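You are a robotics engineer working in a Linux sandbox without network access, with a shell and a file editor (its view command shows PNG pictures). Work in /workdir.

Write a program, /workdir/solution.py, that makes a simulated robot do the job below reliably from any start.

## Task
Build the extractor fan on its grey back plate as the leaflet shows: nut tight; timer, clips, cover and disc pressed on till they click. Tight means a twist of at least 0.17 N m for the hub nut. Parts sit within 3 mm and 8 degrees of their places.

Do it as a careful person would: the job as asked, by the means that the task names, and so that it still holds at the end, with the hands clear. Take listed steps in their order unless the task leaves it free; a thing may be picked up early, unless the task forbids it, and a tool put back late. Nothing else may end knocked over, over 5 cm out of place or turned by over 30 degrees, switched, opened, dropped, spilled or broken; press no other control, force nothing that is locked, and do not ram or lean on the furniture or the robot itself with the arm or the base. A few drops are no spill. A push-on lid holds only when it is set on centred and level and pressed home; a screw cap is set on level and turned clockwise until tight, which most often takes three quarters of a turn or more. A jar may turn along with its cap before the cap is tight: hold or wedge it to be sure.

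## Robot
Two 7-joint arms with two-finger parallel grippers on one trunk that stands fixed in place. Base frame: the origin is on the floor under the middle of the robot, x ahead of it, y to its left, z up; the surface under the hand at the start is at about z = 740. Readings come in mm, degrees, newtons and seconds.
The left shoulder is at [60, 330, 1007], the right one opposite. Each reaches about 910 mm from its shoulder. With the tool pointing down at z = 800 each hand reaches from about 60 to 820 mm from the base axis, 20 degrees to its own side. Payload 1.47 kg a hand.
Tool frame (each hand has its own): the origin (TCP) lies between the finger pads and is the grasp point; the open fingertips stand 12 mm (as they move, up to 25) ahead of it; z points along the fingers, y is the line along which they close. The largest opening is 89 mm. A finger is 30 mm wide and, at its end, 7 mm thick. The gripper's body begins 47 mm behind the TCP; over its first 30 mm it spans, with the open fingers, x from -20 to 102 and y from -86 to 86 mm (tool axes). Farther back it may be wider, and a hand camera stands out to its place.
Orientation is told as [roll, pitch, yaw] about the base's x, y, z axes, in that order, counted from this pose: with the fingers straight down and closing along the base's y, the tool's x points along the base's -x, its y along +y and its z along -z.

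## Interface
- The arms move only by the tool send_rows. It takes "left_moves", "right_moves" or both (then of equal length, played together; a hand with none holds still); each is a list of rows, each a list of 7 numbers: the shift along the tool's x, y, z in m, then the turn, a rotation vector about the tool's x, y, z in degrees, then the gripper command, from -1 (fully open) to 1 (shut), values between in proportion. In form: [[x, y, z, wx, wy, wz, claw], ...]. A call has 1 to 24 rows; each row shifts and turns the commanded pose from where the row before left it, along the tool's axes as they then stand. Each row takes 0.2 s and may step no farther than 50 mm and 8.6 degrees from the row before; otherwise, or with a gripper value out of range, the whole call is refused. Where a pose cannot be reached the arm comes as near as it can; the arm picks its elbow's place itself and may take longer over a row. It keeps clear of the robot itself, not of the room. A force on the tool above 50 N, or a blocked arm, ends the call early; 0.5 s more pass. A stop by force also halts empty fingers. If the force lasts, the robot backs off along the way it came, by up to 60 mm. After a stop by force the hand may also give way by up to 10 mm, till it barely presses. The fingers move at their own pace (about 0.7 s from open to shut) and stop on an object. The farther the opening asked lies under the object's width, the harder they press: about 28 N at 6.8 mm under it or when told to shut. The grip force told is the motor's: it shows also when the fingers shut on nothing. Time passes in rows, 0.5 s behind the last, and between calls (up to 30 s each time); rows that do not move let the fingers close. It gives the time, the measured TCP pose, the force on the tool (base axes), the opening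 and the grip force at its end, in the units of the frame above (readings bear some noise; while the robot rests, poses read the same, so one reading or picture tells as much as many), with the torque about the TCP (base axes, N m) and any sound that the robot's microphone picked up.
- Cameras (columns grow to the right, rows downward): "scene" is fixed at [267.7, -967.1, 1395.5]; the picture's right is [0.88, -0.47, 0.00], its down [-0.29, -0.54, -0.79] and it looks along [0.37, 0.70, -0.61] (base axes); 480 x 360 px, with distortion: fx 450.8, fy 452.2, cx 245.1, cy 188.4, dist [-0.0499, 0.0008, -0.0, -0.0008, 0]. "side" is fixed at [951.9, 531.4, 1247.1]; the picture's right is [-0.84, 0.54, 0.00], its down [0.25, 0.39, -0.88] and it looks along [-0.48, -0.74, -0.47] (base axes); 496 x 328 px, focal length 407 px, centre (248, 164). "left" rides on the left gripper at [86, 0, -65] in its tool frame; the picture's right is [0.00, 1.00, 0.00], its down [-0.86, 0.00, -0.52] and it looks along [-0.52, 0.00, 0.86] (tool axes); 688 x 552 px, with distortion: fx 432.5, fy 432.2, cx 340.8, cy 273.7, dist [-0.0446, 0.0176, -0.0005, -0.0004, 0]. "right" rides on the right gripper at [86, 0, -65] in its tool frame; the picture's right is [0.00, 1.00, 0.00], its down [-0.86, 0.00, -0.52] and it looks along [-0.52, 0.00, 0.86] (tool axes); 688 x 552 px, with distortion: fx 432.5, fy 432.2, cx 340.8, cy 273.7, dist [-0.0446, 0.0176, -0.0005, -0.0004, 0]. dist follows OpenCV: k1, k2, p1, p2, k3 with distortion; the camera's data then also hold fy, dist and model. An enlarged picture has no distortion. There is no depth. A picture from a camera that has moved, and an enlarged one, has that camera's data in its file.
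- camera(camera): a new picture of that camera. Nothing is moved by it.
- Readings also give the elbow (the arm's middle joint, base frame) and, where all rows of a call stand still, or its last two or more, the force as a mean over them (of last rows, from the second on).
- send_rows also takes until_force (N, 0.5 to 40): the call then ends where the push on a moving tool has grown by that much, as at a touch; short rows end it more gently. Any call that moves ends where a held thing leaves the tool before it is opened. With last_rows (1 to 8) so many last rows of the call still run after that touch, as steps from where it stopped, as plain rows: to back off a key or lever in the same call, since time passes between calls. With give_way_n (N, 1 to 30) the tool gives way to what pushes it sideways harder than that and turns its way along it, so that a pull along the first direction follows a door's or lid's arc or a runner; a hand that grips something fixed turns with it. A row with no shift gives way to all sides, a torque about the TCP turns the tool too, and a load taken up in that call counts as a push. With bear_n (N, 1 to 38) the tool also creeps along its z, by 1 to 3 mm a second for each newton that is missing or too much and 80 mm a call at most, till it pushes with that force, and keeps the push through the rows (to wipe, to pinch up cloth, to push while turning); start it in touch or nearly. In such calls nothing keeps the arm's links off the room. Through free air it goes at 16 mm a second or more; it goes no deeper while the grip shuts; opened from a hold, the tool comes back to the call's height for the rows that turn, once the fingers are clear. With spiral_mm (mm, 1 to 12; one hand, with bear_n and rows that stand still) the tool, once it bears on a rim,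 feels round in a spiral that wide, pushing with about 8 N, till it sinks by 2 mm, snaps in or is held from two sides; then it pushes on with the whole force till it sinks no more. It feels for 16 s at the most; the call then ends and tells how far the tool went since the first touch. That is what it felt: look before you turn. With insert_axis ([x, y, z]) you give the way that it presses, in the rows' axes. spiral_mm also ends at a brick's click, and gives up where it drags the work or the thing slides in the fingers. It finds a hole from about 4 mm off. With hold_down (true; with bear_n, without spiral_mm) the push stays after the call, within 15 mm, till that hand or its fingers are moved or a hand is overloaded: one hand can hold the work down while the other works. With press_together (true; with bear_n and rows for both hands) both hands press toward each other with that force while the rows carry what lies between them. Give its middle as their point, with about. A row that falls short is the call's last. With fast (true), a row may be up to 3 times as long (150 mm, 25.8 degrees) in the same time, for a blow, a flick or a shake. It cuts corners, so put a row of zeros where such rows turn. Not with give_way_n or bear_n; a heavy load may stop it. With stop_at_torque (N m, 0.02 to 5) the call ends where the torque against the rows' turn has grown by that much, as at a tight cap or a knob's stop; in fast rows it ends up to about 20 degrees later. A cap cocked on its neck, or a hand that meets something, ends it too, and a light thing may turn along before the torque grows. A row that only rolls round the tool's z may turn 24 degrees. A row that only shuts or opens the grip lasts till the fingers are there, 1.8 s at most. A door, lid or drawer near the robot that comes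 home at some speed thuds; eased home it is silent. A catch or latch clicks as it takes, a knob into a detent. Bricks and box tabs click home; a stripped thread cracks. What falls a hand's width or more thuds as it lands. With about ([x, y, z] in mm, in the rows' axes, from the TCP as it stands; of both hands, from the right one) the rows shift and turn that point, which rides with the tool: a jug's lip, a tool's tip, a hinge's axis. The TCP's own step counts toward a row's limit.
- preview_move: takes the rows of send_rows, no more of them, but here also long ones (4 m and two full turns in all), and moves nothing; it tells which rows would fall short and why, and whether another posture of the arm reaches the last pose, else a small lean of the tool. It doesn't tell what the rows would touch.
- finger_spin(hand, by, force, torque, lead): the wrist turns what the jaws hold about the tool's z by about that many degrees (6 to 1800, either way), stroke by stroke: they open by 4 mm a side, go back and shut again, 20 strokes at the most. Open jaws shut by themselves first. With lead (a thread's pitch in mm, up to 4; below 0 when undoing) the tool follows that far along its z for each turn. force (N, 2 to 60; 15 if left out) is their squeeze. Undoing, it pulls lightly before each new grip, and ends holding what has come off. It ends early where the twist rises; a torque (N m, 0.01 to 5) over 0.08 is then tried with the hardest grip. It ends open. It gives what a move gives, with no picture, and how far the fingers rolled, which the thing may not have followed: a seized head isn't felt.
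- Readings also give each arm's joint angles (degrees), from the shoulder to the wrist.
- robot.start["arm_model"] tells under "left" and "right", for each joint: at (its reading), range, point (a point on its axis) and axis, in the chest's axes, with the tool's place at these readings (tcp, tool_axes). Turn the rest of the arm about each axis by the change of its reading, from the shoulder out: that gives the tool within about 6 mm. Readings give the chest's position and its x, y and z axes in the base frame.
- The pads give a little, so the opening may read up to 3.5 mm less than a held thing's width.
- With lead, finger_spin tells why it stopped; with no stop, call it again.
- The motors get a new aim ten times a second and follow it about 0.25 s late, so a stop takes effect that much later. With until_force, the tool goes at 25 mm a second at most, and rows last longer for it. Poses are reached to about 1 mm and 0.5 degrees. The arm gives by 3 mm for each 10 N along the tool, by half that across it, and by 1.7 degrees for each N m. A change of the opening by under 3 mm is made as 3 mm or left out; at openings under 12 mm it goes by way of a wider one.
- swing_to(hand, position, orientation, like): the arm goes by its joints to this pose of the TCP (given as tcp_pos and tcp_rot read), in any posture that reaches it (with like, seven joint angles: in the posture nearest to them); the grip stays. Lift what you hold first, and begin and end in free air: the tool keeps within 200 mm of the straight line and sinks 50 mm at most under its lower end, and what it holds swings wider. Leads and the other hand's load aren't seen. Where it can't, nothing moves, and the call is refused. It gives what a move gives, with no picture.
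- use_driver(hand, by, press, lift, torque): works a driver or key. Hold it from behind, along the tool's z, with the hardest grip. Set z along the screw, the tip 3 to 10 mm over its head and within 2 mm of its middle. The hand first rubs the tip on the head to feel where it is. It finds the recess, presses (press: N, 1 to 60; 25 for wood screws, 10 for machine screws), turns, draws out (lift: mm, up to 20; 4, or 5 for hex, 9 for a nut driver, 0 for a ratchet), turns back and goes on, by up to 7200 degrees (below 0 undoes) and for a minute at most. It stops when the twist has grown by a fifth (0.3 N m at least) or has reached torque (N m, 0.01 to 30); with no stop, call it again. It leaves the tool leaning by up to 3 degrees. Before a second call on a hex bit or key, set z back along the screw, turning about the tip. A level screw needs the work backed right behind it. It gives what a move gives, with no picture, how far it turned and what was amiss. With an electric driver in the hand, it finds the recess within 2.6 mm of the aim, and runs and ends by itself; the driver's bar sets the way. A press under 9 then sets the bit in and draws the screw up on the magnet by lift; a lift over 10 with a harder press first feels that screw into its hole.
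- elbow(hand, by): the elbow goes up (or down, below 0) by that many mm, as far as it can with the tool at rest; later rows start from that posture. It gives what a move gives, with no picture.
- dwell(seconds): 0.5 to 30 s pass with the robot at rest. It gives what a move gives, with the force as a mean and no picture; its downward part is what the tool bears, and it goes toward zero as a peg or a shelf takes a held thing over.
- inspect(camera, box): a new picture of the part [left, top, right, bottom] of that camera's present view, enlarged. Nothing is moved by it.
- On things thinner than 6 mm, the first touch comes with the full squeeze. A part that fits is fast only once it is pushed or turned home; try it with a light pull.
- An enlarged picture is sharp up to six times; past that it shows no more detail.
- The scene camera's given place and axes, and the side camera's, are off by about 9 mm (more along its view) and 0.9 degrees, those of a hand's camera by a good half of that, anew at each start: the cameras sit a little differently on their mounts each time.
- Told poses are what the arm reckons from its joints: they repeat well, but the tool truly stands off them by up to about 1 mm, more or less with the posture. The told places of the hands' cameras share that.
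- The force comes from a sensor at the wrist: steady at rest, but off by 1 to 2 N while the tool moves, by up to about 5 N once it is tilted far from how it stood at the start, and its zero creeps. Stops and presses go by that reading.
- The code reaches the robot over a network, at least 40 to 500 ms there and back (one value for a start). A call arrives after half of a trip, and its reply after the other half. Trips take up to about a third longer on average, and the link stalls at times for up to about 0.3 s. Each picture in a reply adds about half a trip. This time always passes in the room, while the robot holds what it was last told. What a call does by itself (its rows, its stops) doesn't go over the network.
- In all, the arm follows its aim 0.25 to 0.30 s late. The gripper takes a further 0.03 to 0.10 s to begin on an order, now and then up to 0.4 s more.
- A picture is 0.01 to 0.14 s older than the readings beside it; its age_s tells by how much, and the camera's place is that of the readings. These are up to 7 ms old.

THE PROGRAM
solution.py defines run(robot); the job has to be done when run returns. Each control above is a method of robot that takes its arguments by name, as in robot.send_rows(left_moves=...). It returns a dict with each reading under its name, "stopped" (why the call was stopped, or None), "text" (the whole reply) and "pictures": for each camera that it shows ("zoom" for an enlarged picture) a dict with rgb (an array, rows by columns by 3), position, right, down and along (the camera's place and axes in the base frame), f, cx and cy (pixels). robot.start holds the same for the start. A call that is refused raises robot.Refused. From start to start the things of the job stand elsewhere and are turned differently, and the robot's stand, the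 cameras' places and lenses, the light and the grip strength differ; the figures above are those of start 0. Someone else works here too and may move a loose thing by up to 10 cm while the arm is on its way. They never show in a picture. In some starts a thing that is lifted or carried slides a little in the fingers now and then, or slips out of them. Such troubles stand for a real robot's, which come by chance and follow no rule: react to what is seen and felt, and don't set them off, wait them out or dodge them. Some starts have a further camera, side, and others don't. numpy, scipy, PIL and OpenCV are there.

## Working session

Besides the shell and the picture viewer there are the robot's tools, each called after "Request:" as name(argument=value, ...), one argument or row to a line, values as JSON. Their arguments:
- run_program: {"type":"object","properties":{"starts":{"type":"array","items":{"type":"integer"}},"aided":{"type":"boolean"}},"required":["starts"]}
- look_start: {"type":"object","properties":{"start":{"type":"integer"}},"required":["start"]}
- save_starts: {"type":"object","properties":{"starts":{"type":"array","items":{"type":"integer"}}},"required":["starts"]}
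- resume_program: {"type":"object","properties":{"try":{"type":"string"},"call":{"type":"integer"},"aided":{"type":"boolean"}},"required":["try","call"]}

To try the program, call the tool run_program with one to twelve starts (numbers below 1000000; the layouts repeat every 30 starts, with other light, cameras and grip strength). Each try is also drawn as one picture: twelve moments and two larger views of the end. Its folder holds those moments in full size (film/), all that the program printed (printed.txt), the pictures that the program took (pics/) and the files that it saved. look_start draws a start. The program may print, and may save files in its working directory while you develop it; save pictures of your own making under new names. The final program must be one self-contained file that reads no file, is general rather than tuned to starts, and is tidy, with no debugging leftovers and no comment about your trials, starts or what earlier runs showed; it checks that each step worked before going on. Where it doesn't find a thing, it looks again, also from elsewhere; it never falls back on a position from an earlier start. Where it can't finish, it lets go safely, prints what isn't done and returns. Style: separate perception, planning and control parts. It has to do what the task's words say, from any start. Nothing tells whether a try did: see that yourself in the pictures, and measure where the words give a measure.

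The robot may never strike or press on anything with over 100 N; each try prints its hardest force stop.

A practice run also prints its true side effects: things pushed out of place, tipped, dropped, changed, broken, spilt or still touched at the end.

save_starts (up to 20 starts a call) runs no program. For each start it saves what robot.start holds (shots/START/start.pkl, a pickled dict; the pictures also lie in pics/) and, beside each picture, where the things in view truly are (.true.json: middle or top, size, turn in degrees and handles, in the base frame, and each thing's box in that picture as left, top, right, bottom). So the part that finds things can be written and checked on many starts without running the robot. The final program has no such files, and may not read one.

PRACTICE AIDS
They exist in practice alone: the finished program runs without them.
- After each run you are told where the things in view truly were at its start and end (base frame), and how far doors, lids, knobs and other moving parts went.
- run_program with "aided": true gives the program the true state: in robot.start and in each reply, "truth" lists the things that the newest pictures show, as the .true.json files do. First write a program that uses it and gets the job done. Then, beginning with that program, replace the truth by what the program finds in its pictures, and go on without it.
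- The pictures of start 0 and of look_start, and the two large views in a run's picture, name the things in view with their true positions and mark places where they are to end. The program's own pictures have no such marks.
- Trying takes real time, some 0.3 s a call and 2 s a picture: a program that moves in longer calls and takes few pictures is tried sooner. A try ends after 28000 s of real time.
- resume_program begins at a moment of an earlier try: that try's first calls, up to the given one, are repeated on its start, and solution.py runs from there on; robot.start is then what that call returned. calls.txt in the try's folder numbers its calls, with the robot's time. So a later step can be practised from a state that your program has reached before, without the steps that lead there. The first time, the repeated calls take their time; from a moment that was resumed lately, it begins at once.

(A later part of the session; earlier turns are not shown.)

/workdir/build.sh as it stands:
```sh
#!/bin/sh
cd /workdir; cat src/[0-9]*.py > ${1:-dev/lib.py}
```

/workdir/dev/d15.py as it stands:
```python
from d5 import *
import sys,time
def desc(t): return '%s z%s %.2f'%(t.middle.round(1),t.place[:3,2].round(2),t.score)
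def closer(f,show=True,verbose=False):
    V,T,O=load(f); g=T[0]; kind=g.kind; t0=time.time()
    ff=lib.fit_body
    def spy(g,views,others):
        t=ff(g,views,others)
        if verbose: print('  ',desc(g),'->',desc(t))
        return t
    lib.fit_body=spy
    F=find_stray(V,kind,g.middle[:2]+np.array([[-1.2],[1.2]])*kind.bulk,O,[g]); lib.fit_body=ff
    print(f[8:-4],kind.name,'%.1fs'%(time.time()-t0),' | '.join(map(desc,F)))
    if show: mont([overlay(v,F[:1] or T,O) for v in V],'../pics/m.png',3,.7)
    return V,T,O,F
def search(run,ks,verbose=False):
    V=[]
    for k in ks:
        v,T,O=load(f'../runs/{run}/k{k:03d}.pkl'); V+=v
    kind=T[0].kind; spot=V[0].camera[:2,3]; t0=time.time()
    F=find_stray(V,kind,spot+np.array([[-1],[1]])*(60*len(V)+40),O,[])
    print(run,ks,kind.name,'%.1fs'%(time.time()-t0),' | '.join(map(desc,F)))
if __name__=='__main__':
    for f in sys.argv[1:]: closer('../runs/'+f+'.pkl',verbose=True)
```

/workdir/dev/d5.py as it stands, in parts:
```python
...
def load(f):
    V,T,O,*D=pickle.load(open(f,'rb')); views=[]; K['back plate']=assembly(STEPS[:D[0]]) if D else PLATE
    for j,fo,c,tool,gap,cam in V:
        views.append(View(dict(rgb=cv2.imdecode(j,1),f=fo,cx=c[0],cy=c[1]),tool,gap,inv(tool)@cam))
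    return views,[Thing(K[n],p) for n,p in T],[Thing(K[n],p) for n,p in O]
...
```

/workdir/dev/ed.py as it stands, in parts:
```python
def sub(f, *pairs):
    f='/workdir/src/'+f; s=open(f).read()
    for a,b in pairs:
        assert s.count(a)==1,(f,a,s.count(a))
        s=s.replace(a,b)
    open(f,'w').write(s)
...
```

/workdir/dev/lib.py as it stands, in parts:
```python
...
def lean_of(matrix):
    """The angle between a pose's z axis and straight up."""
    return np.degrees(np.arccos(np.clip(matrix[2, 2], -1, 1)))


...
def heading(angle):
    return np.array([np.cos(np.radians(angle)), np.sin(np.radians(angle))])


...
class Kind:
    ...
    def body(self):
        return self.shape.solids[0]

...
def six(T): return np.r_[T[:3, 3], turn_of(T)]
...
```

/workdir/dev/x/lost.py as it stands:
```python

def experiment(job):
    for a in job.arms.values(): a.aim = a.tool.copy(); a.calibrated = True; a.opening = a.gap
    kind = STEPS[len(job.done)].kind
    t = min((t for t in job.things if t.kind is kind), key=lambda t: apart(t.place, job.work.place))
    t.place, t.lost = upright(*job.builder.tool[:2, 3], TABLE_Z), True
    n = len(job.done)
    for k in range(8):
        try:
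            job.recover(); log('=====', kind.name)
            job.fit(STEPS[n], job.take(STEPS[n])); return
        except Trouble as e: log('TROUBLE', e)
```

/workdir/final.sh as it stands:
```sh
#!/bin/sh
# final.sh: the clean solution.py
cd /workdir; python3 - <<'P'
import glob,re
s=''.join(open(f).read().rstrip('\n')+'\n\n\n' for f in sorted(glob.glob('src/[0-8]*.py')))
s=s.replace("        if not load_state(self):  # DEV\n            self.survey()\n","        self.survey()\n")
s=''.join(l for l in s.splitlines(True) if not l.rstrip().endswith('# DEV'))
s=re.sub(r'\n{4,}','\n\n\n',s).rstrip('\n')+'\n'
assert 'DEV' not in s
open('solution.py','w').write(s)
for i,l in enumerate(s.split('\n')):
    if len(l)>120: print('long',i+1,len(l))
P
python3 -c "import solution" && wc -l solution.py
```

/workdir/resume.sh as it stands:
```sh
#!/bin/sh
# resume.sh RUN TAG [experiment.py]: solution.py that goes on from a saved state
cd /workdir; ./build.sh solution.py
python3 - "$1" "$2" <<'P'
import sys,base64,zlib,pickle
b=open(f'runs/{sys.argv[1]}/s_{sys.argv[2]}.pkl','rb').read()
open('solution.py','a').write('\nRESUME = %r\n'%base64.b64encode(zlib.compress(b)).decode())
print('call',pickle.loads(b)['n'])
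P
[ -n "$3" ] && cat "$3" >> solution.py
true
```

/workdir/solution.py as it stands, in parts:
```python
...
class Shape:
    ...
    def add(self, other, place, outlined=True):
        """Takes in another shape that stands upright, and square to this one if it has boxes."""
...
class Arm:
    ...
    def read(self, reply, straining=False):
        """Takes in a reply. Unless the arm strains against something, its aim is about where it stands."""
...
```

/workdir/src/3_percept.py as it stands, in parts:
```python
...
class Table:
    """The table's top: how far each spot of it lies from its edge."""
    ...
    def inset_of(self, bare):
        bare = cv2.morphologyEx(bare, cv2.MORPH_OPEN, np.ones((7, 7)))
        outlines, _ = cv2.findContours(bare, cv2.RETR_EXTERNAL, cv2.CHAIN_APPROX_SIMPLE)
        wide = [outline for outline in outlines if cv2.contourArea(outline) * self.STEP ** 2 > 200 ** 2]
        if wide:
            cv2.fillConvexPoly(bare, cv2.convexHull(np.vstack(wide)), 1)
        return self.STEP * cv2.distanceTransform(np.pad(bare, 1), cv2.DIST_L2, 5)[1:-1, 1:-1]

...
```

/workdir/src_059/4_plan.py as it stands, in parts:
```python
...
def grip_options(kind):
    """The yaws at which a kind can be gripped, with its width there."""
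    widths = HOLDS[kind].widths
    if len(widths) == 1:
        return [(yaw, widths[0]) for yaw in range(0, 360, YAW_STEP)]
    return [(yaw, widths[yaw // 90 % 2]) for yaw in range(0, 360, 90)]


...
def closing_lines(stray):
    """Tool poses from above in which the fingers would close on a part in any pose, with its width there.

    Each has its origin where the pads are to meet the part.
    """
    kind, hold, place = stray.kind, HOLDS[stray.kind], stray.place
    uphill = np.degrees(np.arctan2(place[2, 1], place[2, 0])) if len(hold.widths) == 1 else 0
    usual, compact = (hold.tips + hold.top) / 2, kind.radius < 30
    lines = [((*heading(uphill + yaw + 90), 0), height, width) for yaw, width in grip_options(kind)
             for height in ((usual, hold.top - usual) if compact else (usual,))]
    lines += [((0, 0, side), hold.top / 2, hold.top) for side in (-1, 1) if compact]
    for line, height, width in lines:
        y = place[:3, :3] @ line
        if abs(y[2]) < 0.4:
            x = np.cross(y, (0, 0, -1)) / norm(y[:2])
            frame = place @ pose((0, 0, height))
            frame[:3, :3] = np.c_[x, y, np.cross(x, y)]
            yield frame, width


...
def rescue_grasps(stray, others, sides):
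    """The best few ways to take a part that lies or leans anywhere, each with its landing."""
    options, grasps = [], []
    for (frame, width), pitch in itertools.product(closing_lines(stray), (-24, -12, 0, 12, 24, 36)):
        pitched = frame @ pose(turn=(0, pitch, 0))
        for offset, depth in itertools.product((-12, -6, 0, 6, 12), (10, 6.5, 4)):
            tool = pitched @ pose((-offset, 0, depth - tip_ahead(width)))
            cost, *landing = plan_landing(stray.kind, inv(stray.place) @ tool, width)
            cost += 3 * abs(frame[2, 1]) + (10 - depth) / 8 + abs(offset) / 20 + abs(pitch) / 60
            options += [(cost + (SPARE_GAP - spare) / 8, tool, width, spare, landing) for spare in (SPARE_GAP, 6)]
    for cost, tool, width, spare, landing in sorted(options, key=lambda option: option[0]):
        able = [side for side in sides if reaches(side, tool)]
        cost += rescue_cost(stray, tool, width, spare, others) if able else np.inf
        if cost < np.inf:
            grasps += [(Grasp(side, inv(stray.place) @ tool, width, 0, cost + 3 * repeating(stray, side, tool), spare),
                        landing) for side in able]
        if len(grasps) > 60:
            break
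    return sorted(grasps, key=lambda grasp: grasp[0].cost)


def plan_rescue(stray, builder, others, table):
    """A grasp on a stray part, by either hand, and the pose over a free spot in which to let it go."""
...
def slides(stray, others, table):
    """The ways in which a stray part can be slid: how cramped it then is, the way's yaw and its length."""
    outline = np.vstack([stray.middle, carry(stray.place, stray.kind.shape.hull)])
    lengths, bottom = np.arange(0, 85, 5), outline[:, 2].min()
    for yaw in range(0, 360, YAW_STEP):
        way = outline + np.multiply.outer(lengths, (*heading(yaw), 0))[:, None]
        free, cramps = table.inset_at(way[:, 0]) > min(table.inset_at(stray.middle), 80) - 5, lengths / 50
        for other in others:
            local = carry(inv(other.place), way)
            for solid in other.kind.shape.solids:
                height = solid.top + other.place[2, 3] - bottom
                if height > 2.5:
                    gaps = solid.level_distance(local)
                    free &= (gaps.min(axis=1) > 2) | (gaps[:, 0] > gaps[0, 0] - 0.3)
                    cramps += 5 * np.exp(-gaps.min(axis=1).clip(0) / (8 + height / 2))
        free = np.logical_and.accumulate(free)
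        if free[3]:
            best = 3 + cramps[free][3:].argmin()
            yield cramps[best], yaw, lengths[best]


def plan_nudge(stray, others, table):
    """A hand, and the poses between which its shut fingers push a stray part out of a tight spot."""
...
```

View /workdir/pics/m.png

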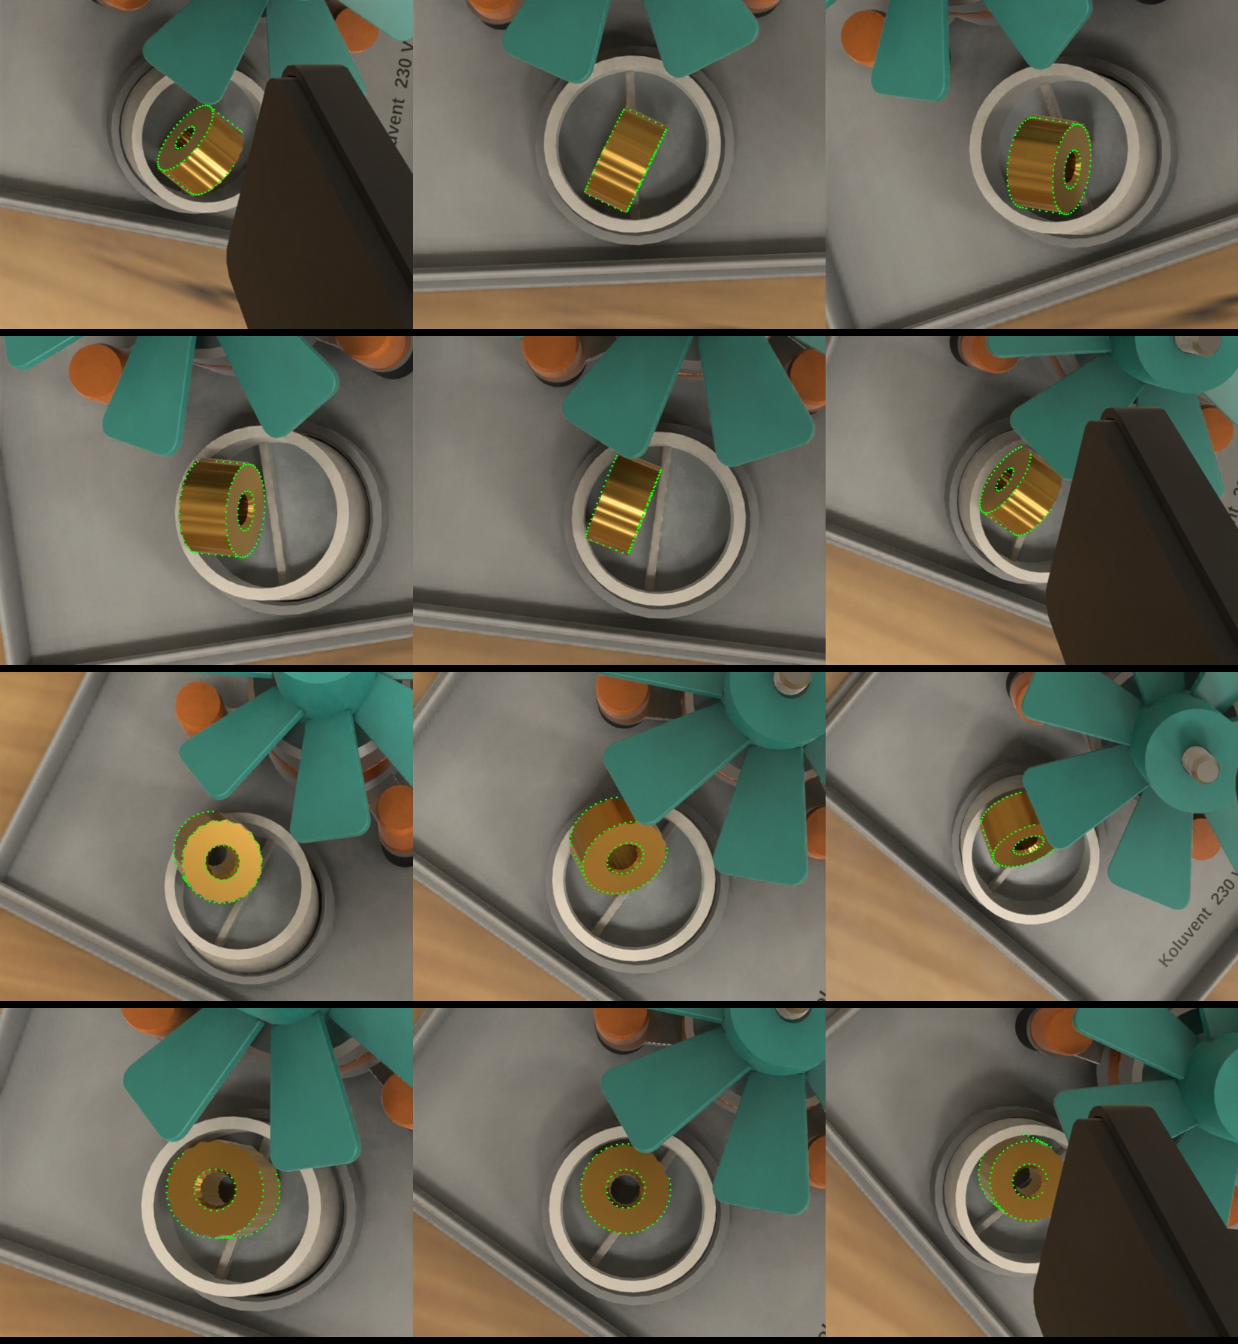

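```bash
cd /workdir && cat dev/p6.py | head -40; cat dev/p2.py | head -40; sed -n 885,917p runs/062_start63/log.txt | cut -c1-130; ls runs/062_start63 | grep s_1
```

```text
# nudges for random resting poses
from p5 import *
def two(seed):
    stray,things,table,info=scene(seed); out=[]
    for k in range(4):
        t0=time.time(); g,l=plan_rescue(stray,'right',things,table)
        if g: out.append('grasp'); break
        n=plan_nudge(stray,things,table)
        if not n[0]: out.append('NONE'); break
        d=n[2][:3,3]-n[1][:3,3]; out.append(f'nudge {norm(d):.0f} tips {n[1][2,3]-24.7-740:.0f} {time.time()-t0:.1f}s')
        stray.failures.append((n[0],n[1])); stray.place=pose(d*(1-2.5/norm(d)))@stray.place
    return info,out
if __name__=='__main__':
    with Pool(2) as p: X=p.map(two,eval(sys.argv[1]),1)
    for x in X:
        if x[1]!=['grasp']: print(*x[0],x[1])
    print(sum(x[1][-1]!='grasp' for x in X))
# offline planning over all layouts
from d5 import *
from multiprocessing import Pool
import time
R=pickle.load(open('layouts.pkl','rb'))
def sim(a):
    i,seed=a; rng=np.random.default_rng(seed*100+i); t0=time.time()
    table=Table.__new__(Table); table.room=table.inset=table.inset_of((R[i][0]>0).astype(np.uint8)); things=[Thing(K[n],p.copy()) for n,p in R[i][1]]
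    work=next(t for t in things if t.kind is PLATE); side=min(SHOULDERS,key=lambda s:norm(work.place[:3,3]-SHOULDERS[s])); out=''; bad=0
    def shove(thing,most=100):
        for _ in range(200):
            p=pose((*(rng.uniform(20,most)*heading(rng.uniform(0,360))),0))@thing.place@upright(0,0,0,rng.uniform(-25,25))
            c,r=((p[:2,3]-Table.REGION[0])/4).round().astype(int)
            if not(0<=r<table.room.shape[0] and 0<=c<table.room.shape[1]) or table.room[r,c]<min(thing.kind.radius+10,60) and thing.kind.size<60: continue
            pts=carry(p,thing.kind.shape.soles)
            if all(min(s.level_distance(carry(inv(o.place),pts)).min() for s in o.kind.shape.solids)>10 for o in things if o is not thing): thing.place=p; return
    if seed:
        work.place=pose((*rng.uniform(-3,3,2),0))@work.place
        for t in things:
            if t.kind in HOLDS: shove(t)
    for n,step in enumerate(STEPS):
        thing=min((t for t in things if t.kind is step.kind),key=lambda t:apart(t.place,work.place)); tag=''
        for _ in range(3):
            g=plan_grasp(side,thing,work.place@step.seat,things)
            if g: break
            f,spot=plan_fetch(thing,side,work.place@step.seat,things,table)
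            if not f: break
            tag+=f.side[0]+('%d'%round(180-lean_of(f.grip)) if lean_of(f.grip)<179 else ''); thing.place=spot@upright(0,0,0,f.turn)
        if not g: tag+='FAIL%s'%thing.place[:2,3].round(); bad+=1
        if tag: out+=f' {step.kind.name[:4]}:{tag}'
        things.remove(thing); work.kind=assembly(STEPS[:n+1])
    return bad,f'{i}/{seed} {side[0]} {work.place[:2,3].round()} {time.time()-t0:.0f}s{out}'
if __name__=='__main__':
    seeds=eval(sys.argv[1]); L=eval(sys.argv[2]) if len(sys.argv)>2 else range(30)
    with Pool(2) as p:
        for bad,s in p.imap(sim,[(i,s) for s in seeds for i in L]):
            if bad or len(seeds)==1: print(s,flush=True)
grasp nut 1.12 [   0.     -0.     29.1  -178.46   23.49    0.  ] -345
   . 1359.7 r [ 407.2 -302.1  825.3] [ -0.4  -0.2 165.2] F [-0.7  0.7 -0.8] T 0.04 g 35.6 0.1 j [ 36 -10 -32 152  -8  36  25] stop
   . 1361.0 r [ 407.3 -302.   825.3] [ -0.4  -0.3 165.3] F [-0.6  0.5 -0.8] T 0.04 g 35.6 0.0 j [ 36 -10 -32 152  -8  36  25] stop
refit nut [-0.11 -0.02 -0.23  0.    0.    0.  ] 0.72
keep 103 refit
   . 1363.4 r [ 406.7 -302.2  795.2] [  0.2   0.1 164.8] F [-0.7  0.6 -0.4] T 0.05 g 35.6 0.1 j [ 36  -4 -32 154  -5  29  23] stop
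   . 1365.4 r [ 406.6 -302.6  769.9] [  0.2   0.1 164.8] F [-0.5  0.5 -0.5] T 0.04 g 35.6 0.1 j [ 37   2 -32 154   2  24  18] stop
at grasp [-0.29  0.43  0.09 -0.2   0.1   0.2 ]
   . 1367.1 r [ 407.  -302.8  770.3] [  0.2   0.2 164.8] F [-0.5  0.4 -0.4] T 0.03 g 24.8 28.2 j [ 37   2 -32 154   2  24  18] sto
   . 1368.5 r [ 407.2 -303.3  796. ] [  0.2   0.1 164.7] F [-0.6  0.5 -1.1] T 0.03 g 24.8 27.9 j [ 36  -4 -32 154  -4  30  23] sto
DROP at row 7
   . 1371.4 r [ 571.2 -258.5  867.5] [   0.    -0.1 -170.2] F [-0.4  1.  -0.4] T 0.04 g 28.1 0.0 j [ 37  18 -31 114  12  51 -10] s
   . 1373.2 r [ 570.9 -258.4  867.5] [   0.     0.  -170.3] F [-0.7  0.7 -0.5] T 0.04 g 28.1 0.1 j [ 37  18 -31 115  12  51 -10] s
TROUBLE the nut has slipped from the fingers
   . 1375.5 r [ 530.3 -264.4 1010.7] [  -0.2   31.1 -171.9] F [-0.3  0.7 -0.4] T -0.01 g 88.8 0.1 j [ 37 -22 -28 141 -21  28  15] 
   . 1376.7 r [ 530.5 -264.3 1010.4] [  -0.1   31.  -171.9] F [-0.2  0.8 -0.5] T -0.03 g 88.8 0.0 j [ 37 -22 -29 141 -21  28  15] 
refit back plate [ 0.42  0.77 -0.42  0.    0.   -0.15] 0.54
keep 104 refit
   . 1379.1 r [ 531.1 -263.7 1010.2] [  -0.1   31.1 -171.9] F [-0.2  0.7 -0.6] T -0.02 g 88.8 0.0 j [ 37 -22 -28 141 -21  28  15] 
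   . 1380.4 r [ 531.  -263.8 1010.1] [  -0.1   31.1 -171.9] F [-0.2  0.6 -0.5] T -0.01 g 88.8 0.2 j [ 37 -22 -29 141 -21  28  15] 
   . 1383.0 r [ 530.3 -402.5 1009.4] [  0.1  31.  171.1] F [-0.3  1.  -0.5] T -0.03 g 88.8 0.0 j [ 24 -22 -32 141 -25  29  18] sto
   . 1384.4 r [ 530.4 -402.2 1009.6] [  0.1  31.  171.2] F [-0.2  0.8 -0.3] T -0.02 g 88.8 0.0 j [ 24 -22 -32 141 -25  29  18] sto
guesses nut [ 570.64 -258.42] [(array([ 505.65, -261.21,  765.84,   84.92,  -24.24,   -1.44]), np.float64(0.57)), (array([ 516.24,
keep 105 search
   . 1392.3 r [ 504.7 -157.2  980.3] [   0.3   31.1 -158.8] F [-0.2  0.7 -0.3] T -0.02 g 88.8 0.0 j [ 44 -18 -23 144 -18  22  13] 
   . 1393.5 r [ 504.6 -157.   980.1] [   0.3   31.1 -158.9] F [-0.3  0.7 -0.4] T -0.02 g 88.8 0.1 j [ 44 -18 -23 144 -18  22  13] 
   . 1396.5 r [ 464.4 -272.8  980.2] [  -0.1   31.  -172. ] F [-0.2  0.8 -0.6] T -0.03 g 88.8 0.1 j [ 30 -34 -24 155 -27  27  20] 
   . 1397.8 r [ 464.7 -272.5  980.2] [  -0.1   31.  -172. ] F [-0.5  0.7 -0.4] T -0.03 g 88.8 0.0 j [ 30 -34 -24 155 -27  27  20] 
   . 1400.8 r [ 426.7 -385.7  979.4] [  0.   31.  171.5] F [-0.4  0.8 -0.2] T -0.01 g 88.8 0.1 j [ 14 -44 -24 161 -32  33  23] sto
   . 1402.1 r [ 426.9 -385.4  979.8] [  0.1  31.1 171.5] F [-0.2  1.  -0.4] T -0.04 g 88.8 0.0 j [ 14 -44 -24 161 -32  33  23] sto
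closer nut [(array([ 503.88, -273.62,  765.28,  -86.02,   25.35,   -2.24]), np.float64(90.0), np.float64(0.61)), (array([ 499.74, 
keep 106 closer
nudge right [ 516.91 -297.29  794.94   90.    155.88    0.  ] [ 475.66 -225.85  794.94   90.    155.88    0.  ]
s_10_662.pkl
s_10_672.pkl
s_10_676.pkl
s_11_708.pkl
s_1_123.pkl
s_1_155.pkl
```

```bash
cd /workdir && python3 - <<'P'
import sys
sys.path.insert(0,'dev')
from ed import *
sub('4_plan.py',
('''    Each has its origin where the pads are to meet the part.
    """''','''    Each has its origin where the pads are to meet the part, and comes with how far the tips may go past that.
    """'''),
('''    usual, compact = (hold.tips + hold.top) / 2, kind.radius < 30
    lines = [((*heading(uphill + yaw + 90), 0), height, width) for yaw, width in grip_options(kind)
''','''    usual, compact, deep = (hold.tips + hold.top) / 2, kind.radius < 30, (10, 6.5, 4)
    lines = [((*heading(uphill + yaw + 90), 0), height, width, deep) for yaw, width in grip_options(kind)
'''),
('''    lines += [((0, 0, side), hold.top / 2, hold.top) for side in (-1, 1) if compact]
    for line, height, width in lines:
''','''    lines += [((0, 0, side), hold.top / 2, hold.top, (*deep, -min(kind.body.half) / 3)) for side in (-1, 1) if compact]
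    for line, height, width, depths in lines:
'''),
('''            yield frame, width
''','''            yield frame, width, depths
'''),
('''    for (frame, width), pitch in itertools.product(closing_lines(stray), (-24, -12, 0, 12, 24, 36)):''',
 '''    for (frame, width, depths), pitch in itertools.product(closing_lines(stray), (-24, -12, 0, 12, 24, 36)):'''),
('''itertools.product((-12, -6, 0, 6, 12), (10, 6.5, 4)):''','''itertools.product((-12, -6, 0, 6, 12), depths):'''),
('''                    free &= (gaps.min(axis=1) > 2) | (gaps[:, 0] > gaps[0, 0] - 0.3)
''','''                    ringed = solid.bore > 0 and gaps[0, 0] < solid.bore - solid.half[0]
                    free &= (gaps.min(axis=1) > 2) | (gaps[:, 0] > gaps[0, 0] - 0.3) & (not ringed)
'''))
P
./final.sh && ./build.sh && cd dev && cat > p7.py <<'P'
from d15 import *
d=pickle.load(open('../runs/062_start63/s_11_708.pkl','rb'))
table=Table.__new__(Table); table.inset=table.inset_of((d['room']>0).astype(np.uint8))
for k in (106,110,113,116,119):
    V,T,O=load(f'../runs/062_start63/k{k:03d}.pkl'); s=T[0]
    g,l=plan_rescue(s,'right',O,table)
    print(k,desc(s),'grasp',g and (g.side,round(g.cost,1),g.width,g.spare,six(s.place@g.grip),lean_of(l).round()),'nudge',plan_nudge(s,O,table)[0])
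P
python3 p7.py; cat p5.py | head -50; sed -n 716,724p ../runs/062_start63/calls.txt
```

```text
2046 solution.py
106 [ 505.7 -267.9  765.3] z[0.31 0.95 0.01] 1.00 grasp ('right', np.float64(9.1), 12, 12, array([ 494.24, -264.39,  794.51, -177.5 ,   27.86,   -0.08]), np.float64(90.0)) nudge None
110 [ 505.8 -238.   764.9] z[ 0.18  0.98 -0.01] 1.00 grasp ('right', np.float64(9.0), 12, 12, array([ 494.03, -235.52,  794.06,  178.7 ,  -16.45,   -0.08]), np.float64(90.0)) nudge None
113 [ 508.3 -169.5  766.9] z[ 0.45  0.5  -0.74] 1.00 grasp None nudge None
116 [ 507.3 -170.7  765.4] z[ 0.4   0.4  -0.82] 1.00 grasp None nudge None
119 [ 505.8 -171.2  760.4] z[ 0.    0.01 -1.  ] 1.00 grasp None nudge None
# random resting poses of small parts on and by the plate: is there a rescue?
from p2 import *
def scene(seed):
    rng=np.random.default_rng(seed); i=rng.integers(30); n=rng.choice([3,4,5,7,8,9,0,11]); kind=STEPS[n].kind
    table=Table.__new__(Table); table.inset=table.inset_of((R[i][0]>0).astype(np.uint8)); things=[Thing(K[a],p.copy()) for a,p in R[i][1]]
    work=next(t for t in things if t.kind is PLATE)
    for s in STEPS[:n+1]: things.remove(next(t for t in things if t.kind is s.kind))
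    work.kind=assembly(STEPS[:n]); r,h=kind.body.half[0],kind.body.top
    while True:
        mode=rng.choice(['up','lie','lie','down'] if kind is not CAPACITOR else ['lie']); xy=rng.uniform(-1,1,2)*(125,110); z=4 if (abs(xy)<(100,85)).all() else 0
        tilt={'up':0,'lie':90,'down':180}[mode]
        place=work.place@upright(*xy,z+(r if mode=='lie' else h/2),rng.uniform(0,360))@pose(turn=(tilt,0,0))@pose(-kind.middle); place[2,3]+=740-work.place[2,3]
        pts=np.vstack([carry(place,kind.shape.hull),carry(place,kind.middle)])
        local=carry(inv(work.place),pts)
        if distance_to(things,pts).min()>-0.9 and all(s.level_distance(local[-1])>r or s.top<5 for s in work.kind.shape.solids if not s.bore or s.bore<20 or n>2): return Thing(kind,place),things,table,(seed,int(i),int(n),kind.name,str(mode),xy.round())
def one(seed):
    stray,things,table,info=scene(seed); t0=time.time()
    g,l=plan_rescue(stray,'right',things,table)
    room=None
    if g: room=min(min(c for t in things for c in t.kind.shape.clearances(carry(inv(t.place)@stray.place@g.grip,hand_points(round(w))))) for w in(g.width,g.width+g.spare))
    return info,g and round(g.cost,1),room and round(room,1),round(time.time()-t0,1)
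if __name__=='__main__':
    with Pool(2) as p: X=p.map(one,range(120))
    for x in X:
        if not x[1] or x[2]<1.5: print(*x[0],*x[1:])
    print(sum(not x[1] for x in X),sum(bool(x[1]) and x[2]<1.5 for x in X),len(X),np.mean([x[3] for x in X]))
716 1368.5 s send_rows
717 1371.4 s send_rows
718 1373.2 s dwell
719 1375.5 s send_rows
720 1376.7 s dwell
721 1377.0 s camera
722 1379.1 s send_rows
723 1380.4 s dwell
724 1380.6 s camera
```

```bash
cd /workdir/dev && timeout 400 python3 p6.py "range(60)"; cd .. && ./resume.sh 062_start63 11_708 dev/x/lost.py
```

```text
2 25 5 mount up [ 79. -90.] ['nudge 82 tips 9 3.3s', 'grasp']
6 13 8 clip lie [-94. -99.] ['nudge 58 tips 8 1.8s', 'grasp']
12 18 5 mount down [-78. -71.] ['nudge 82 tips 17 9.4s', 'grasp']
39 29 8 clip lie [42. 58.] ['nudge 18 tips 18 4.3s', 'grasp']
45 27 8 clip lie [43. 28.] ['nudge 47 tips 12 6.4s', 'nudge 18 tips 20 3.4s', 'nudge 18 tips 20 3.6s', 'grasp']
53 22 3 mount lie [-42.  95.] ['nudge 82 tips 8 1.5s', 'grasp']
56 11 9 clip lie [120.  49.] ['nudge 72 tips 8 3.2s', 'grasp']
0
call 708
```

Request:
resume_program(
  try="062_start63",
  call=718,
)

```text
start 63: the program ran to its end; ended at 1694 s after 170 calls; force stops 1, the hardest at 50 N; side effects: none; picture: runs/063_start63/film.png
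truly, at the start (base frame, mm): fan back plate middle [567.0, -260.0, 755.0], turned 10.0 degrees; motor mount middle [289.0, 65.0, 745.0], turned -95.0 degrees; motor mount middle [365.0, -145.0, 745.0], turned -149.0 degrees; motor mount middle [308.0, 101.0, 745.0], turned 127.0 degrees; fan motor middle [554.0, -59.0, 773.0], turned -65.0 degrees; impeller middle [662.0, 69.0, 753.0], turned -179.0 degrees; draught shutter middle [404.0, 112.0, 750.0], turned 86.0 degrees; capacitor middle [466.0, 243.0, 760.0], turned -166.0 degrees; push clip middle [455.0, -121.0, 747.0], turned -27.0 degrees; push clip middle [372.0, 59.0, 747.0], turned 73.0 degrees; push clip middle [306.0, -306.0, 747.0], turned 7.0 degrees; hub nut middle [407.0, -303.0, 746.0], turned 44.0 degrees; timer module middle [428.0, 18.0, 752.0], turned 100.0 degrees; grille cover middle [553.0, -507.0, 791.0], turned -97.0 degrees; trim disc middle [379.0, -368.0, 749.0], turned -86.0 degrees
truly, at the end (base frame, mm): fan back plate middle [570.0, -258.0, 755.0], turned 10.0 degrees; motor mount middle [544.0, -227.0, 749.0], turned -117.0 degrees; motor mount middle [556.0, -296.0, 749.0], turned 47.0 degrees; fan motor middle [566.0, -267.0, 788.0], turned -112.0 degrees; impeller middle [569.0, -257.0, 796.0], turned 165.0 degrees; draught shutter middle [509.0, -268.0, 754.0], turned 9.0 degrees; capacitor middle [629.0, -197.0, 764.0], turned -19.0 degrees; push clip middle [610.0, -251.0, 766.0], turned 77.0 degrees; push clip middle [556.0, -295.0, 766.0], turned -97.0 degrees; push clip middle [545.0, -227.0, 766.0], turned -43.0 degrees; hub nut middle [570.0, -258.0, 816.0], turned 41.0 degrees; timer module middle [647.0, -291.0, 756.0], turned -170.0 degrees; grille cover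 middle [553.0, -507.0, 791.0], turned -97.0 degrees; trim disc middle [379.0, -368.0, 749.0], turned -86.0 degrees
```

```bash
cd /workdir && rm -rf src_063 && cp -r src src_063 && ./final.sh && (python3 -m pyflakes solution.py 2>&1 | head) ; python3 - <<'P'
import ast,re
s=open('/workdir/solution.py').read(); t=ast.parse(s)
names=set()
for n in ast.walk(t):
    if isinstance(n,(ast.FunctionDef,ast.ClassDef)): names.add(n.name)
    if isinstance(n,ast.Name) and isinstance(n.ctx,ast.Store): names.add(n.id)
    if isinstance(n,ast.arg): names.add(n.arg)
    if isinstance(n,ast.alias): names.add(n.asname or n.name)
print('used once:',[x for x in sorted(names) if len(re.findall(r'\b'+x+r'\b',s))<2])
P
grep -n -i -E "\b(trial|start [0-9]|run [0-9]|debug|todo|tried|open\(|pickle|truth|print\()" solution.py; grep -n "for _ in range(18)" -A16 solution.py
```

```text
2046 solution.py
python3.13: No module named pyflakes
used once: ['run']
1435:    """Notes the hand and its pose with a thing if there is trouble, so that another way is tried next."""
2036:                print(f'While leaving off: {trouble}.')
2044:        print(f'Stopped: {reason}.')
2045:        print('Not done:', ', '.join(step.kind.name for step in STEPS[len(job.done):]))
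1918:        for _ in range(18):
1919-            before = arm.roll
1920-            if twists and twists[-1] > TIGHT / 2:
1921-                seated = True
1922-            else:
1923-                arm.go(raised(arm.aim, -1.5), straining=True)
1924-                seated = arm.turn(STROKE - before, 24 if turned < full - 500 else 8, stop_at_torque=0.08)
1925-                turned += arm.roll - before
1926-            if seated and arm.roll < STROKE - 30:
1927-                twists.append(arm.twist_home(idle + 1.4 * TIGHT) - idle)
1928-                if len(twists) > 1 and (max(twists) > 1.3 * TIGHT or len(twists) > 3 and max(twists) > TIGHT):
1929-                    return True
1930-            arm.move_fingers(arm.width + RELEASE_GAP)
1931-            arm.turn((-10 * len(twists) if twists and twists[-1] > TIGHT / 2 else -STROKE) - arm.roll)
1932-            arm.go(raised(arm.aim, level + 0.5 - min(turned, full) / 360 * PITCH - arm.aim[2, 3]))
1933-            idle = arm.twist
1934-            arm.move_fingers(0)
```

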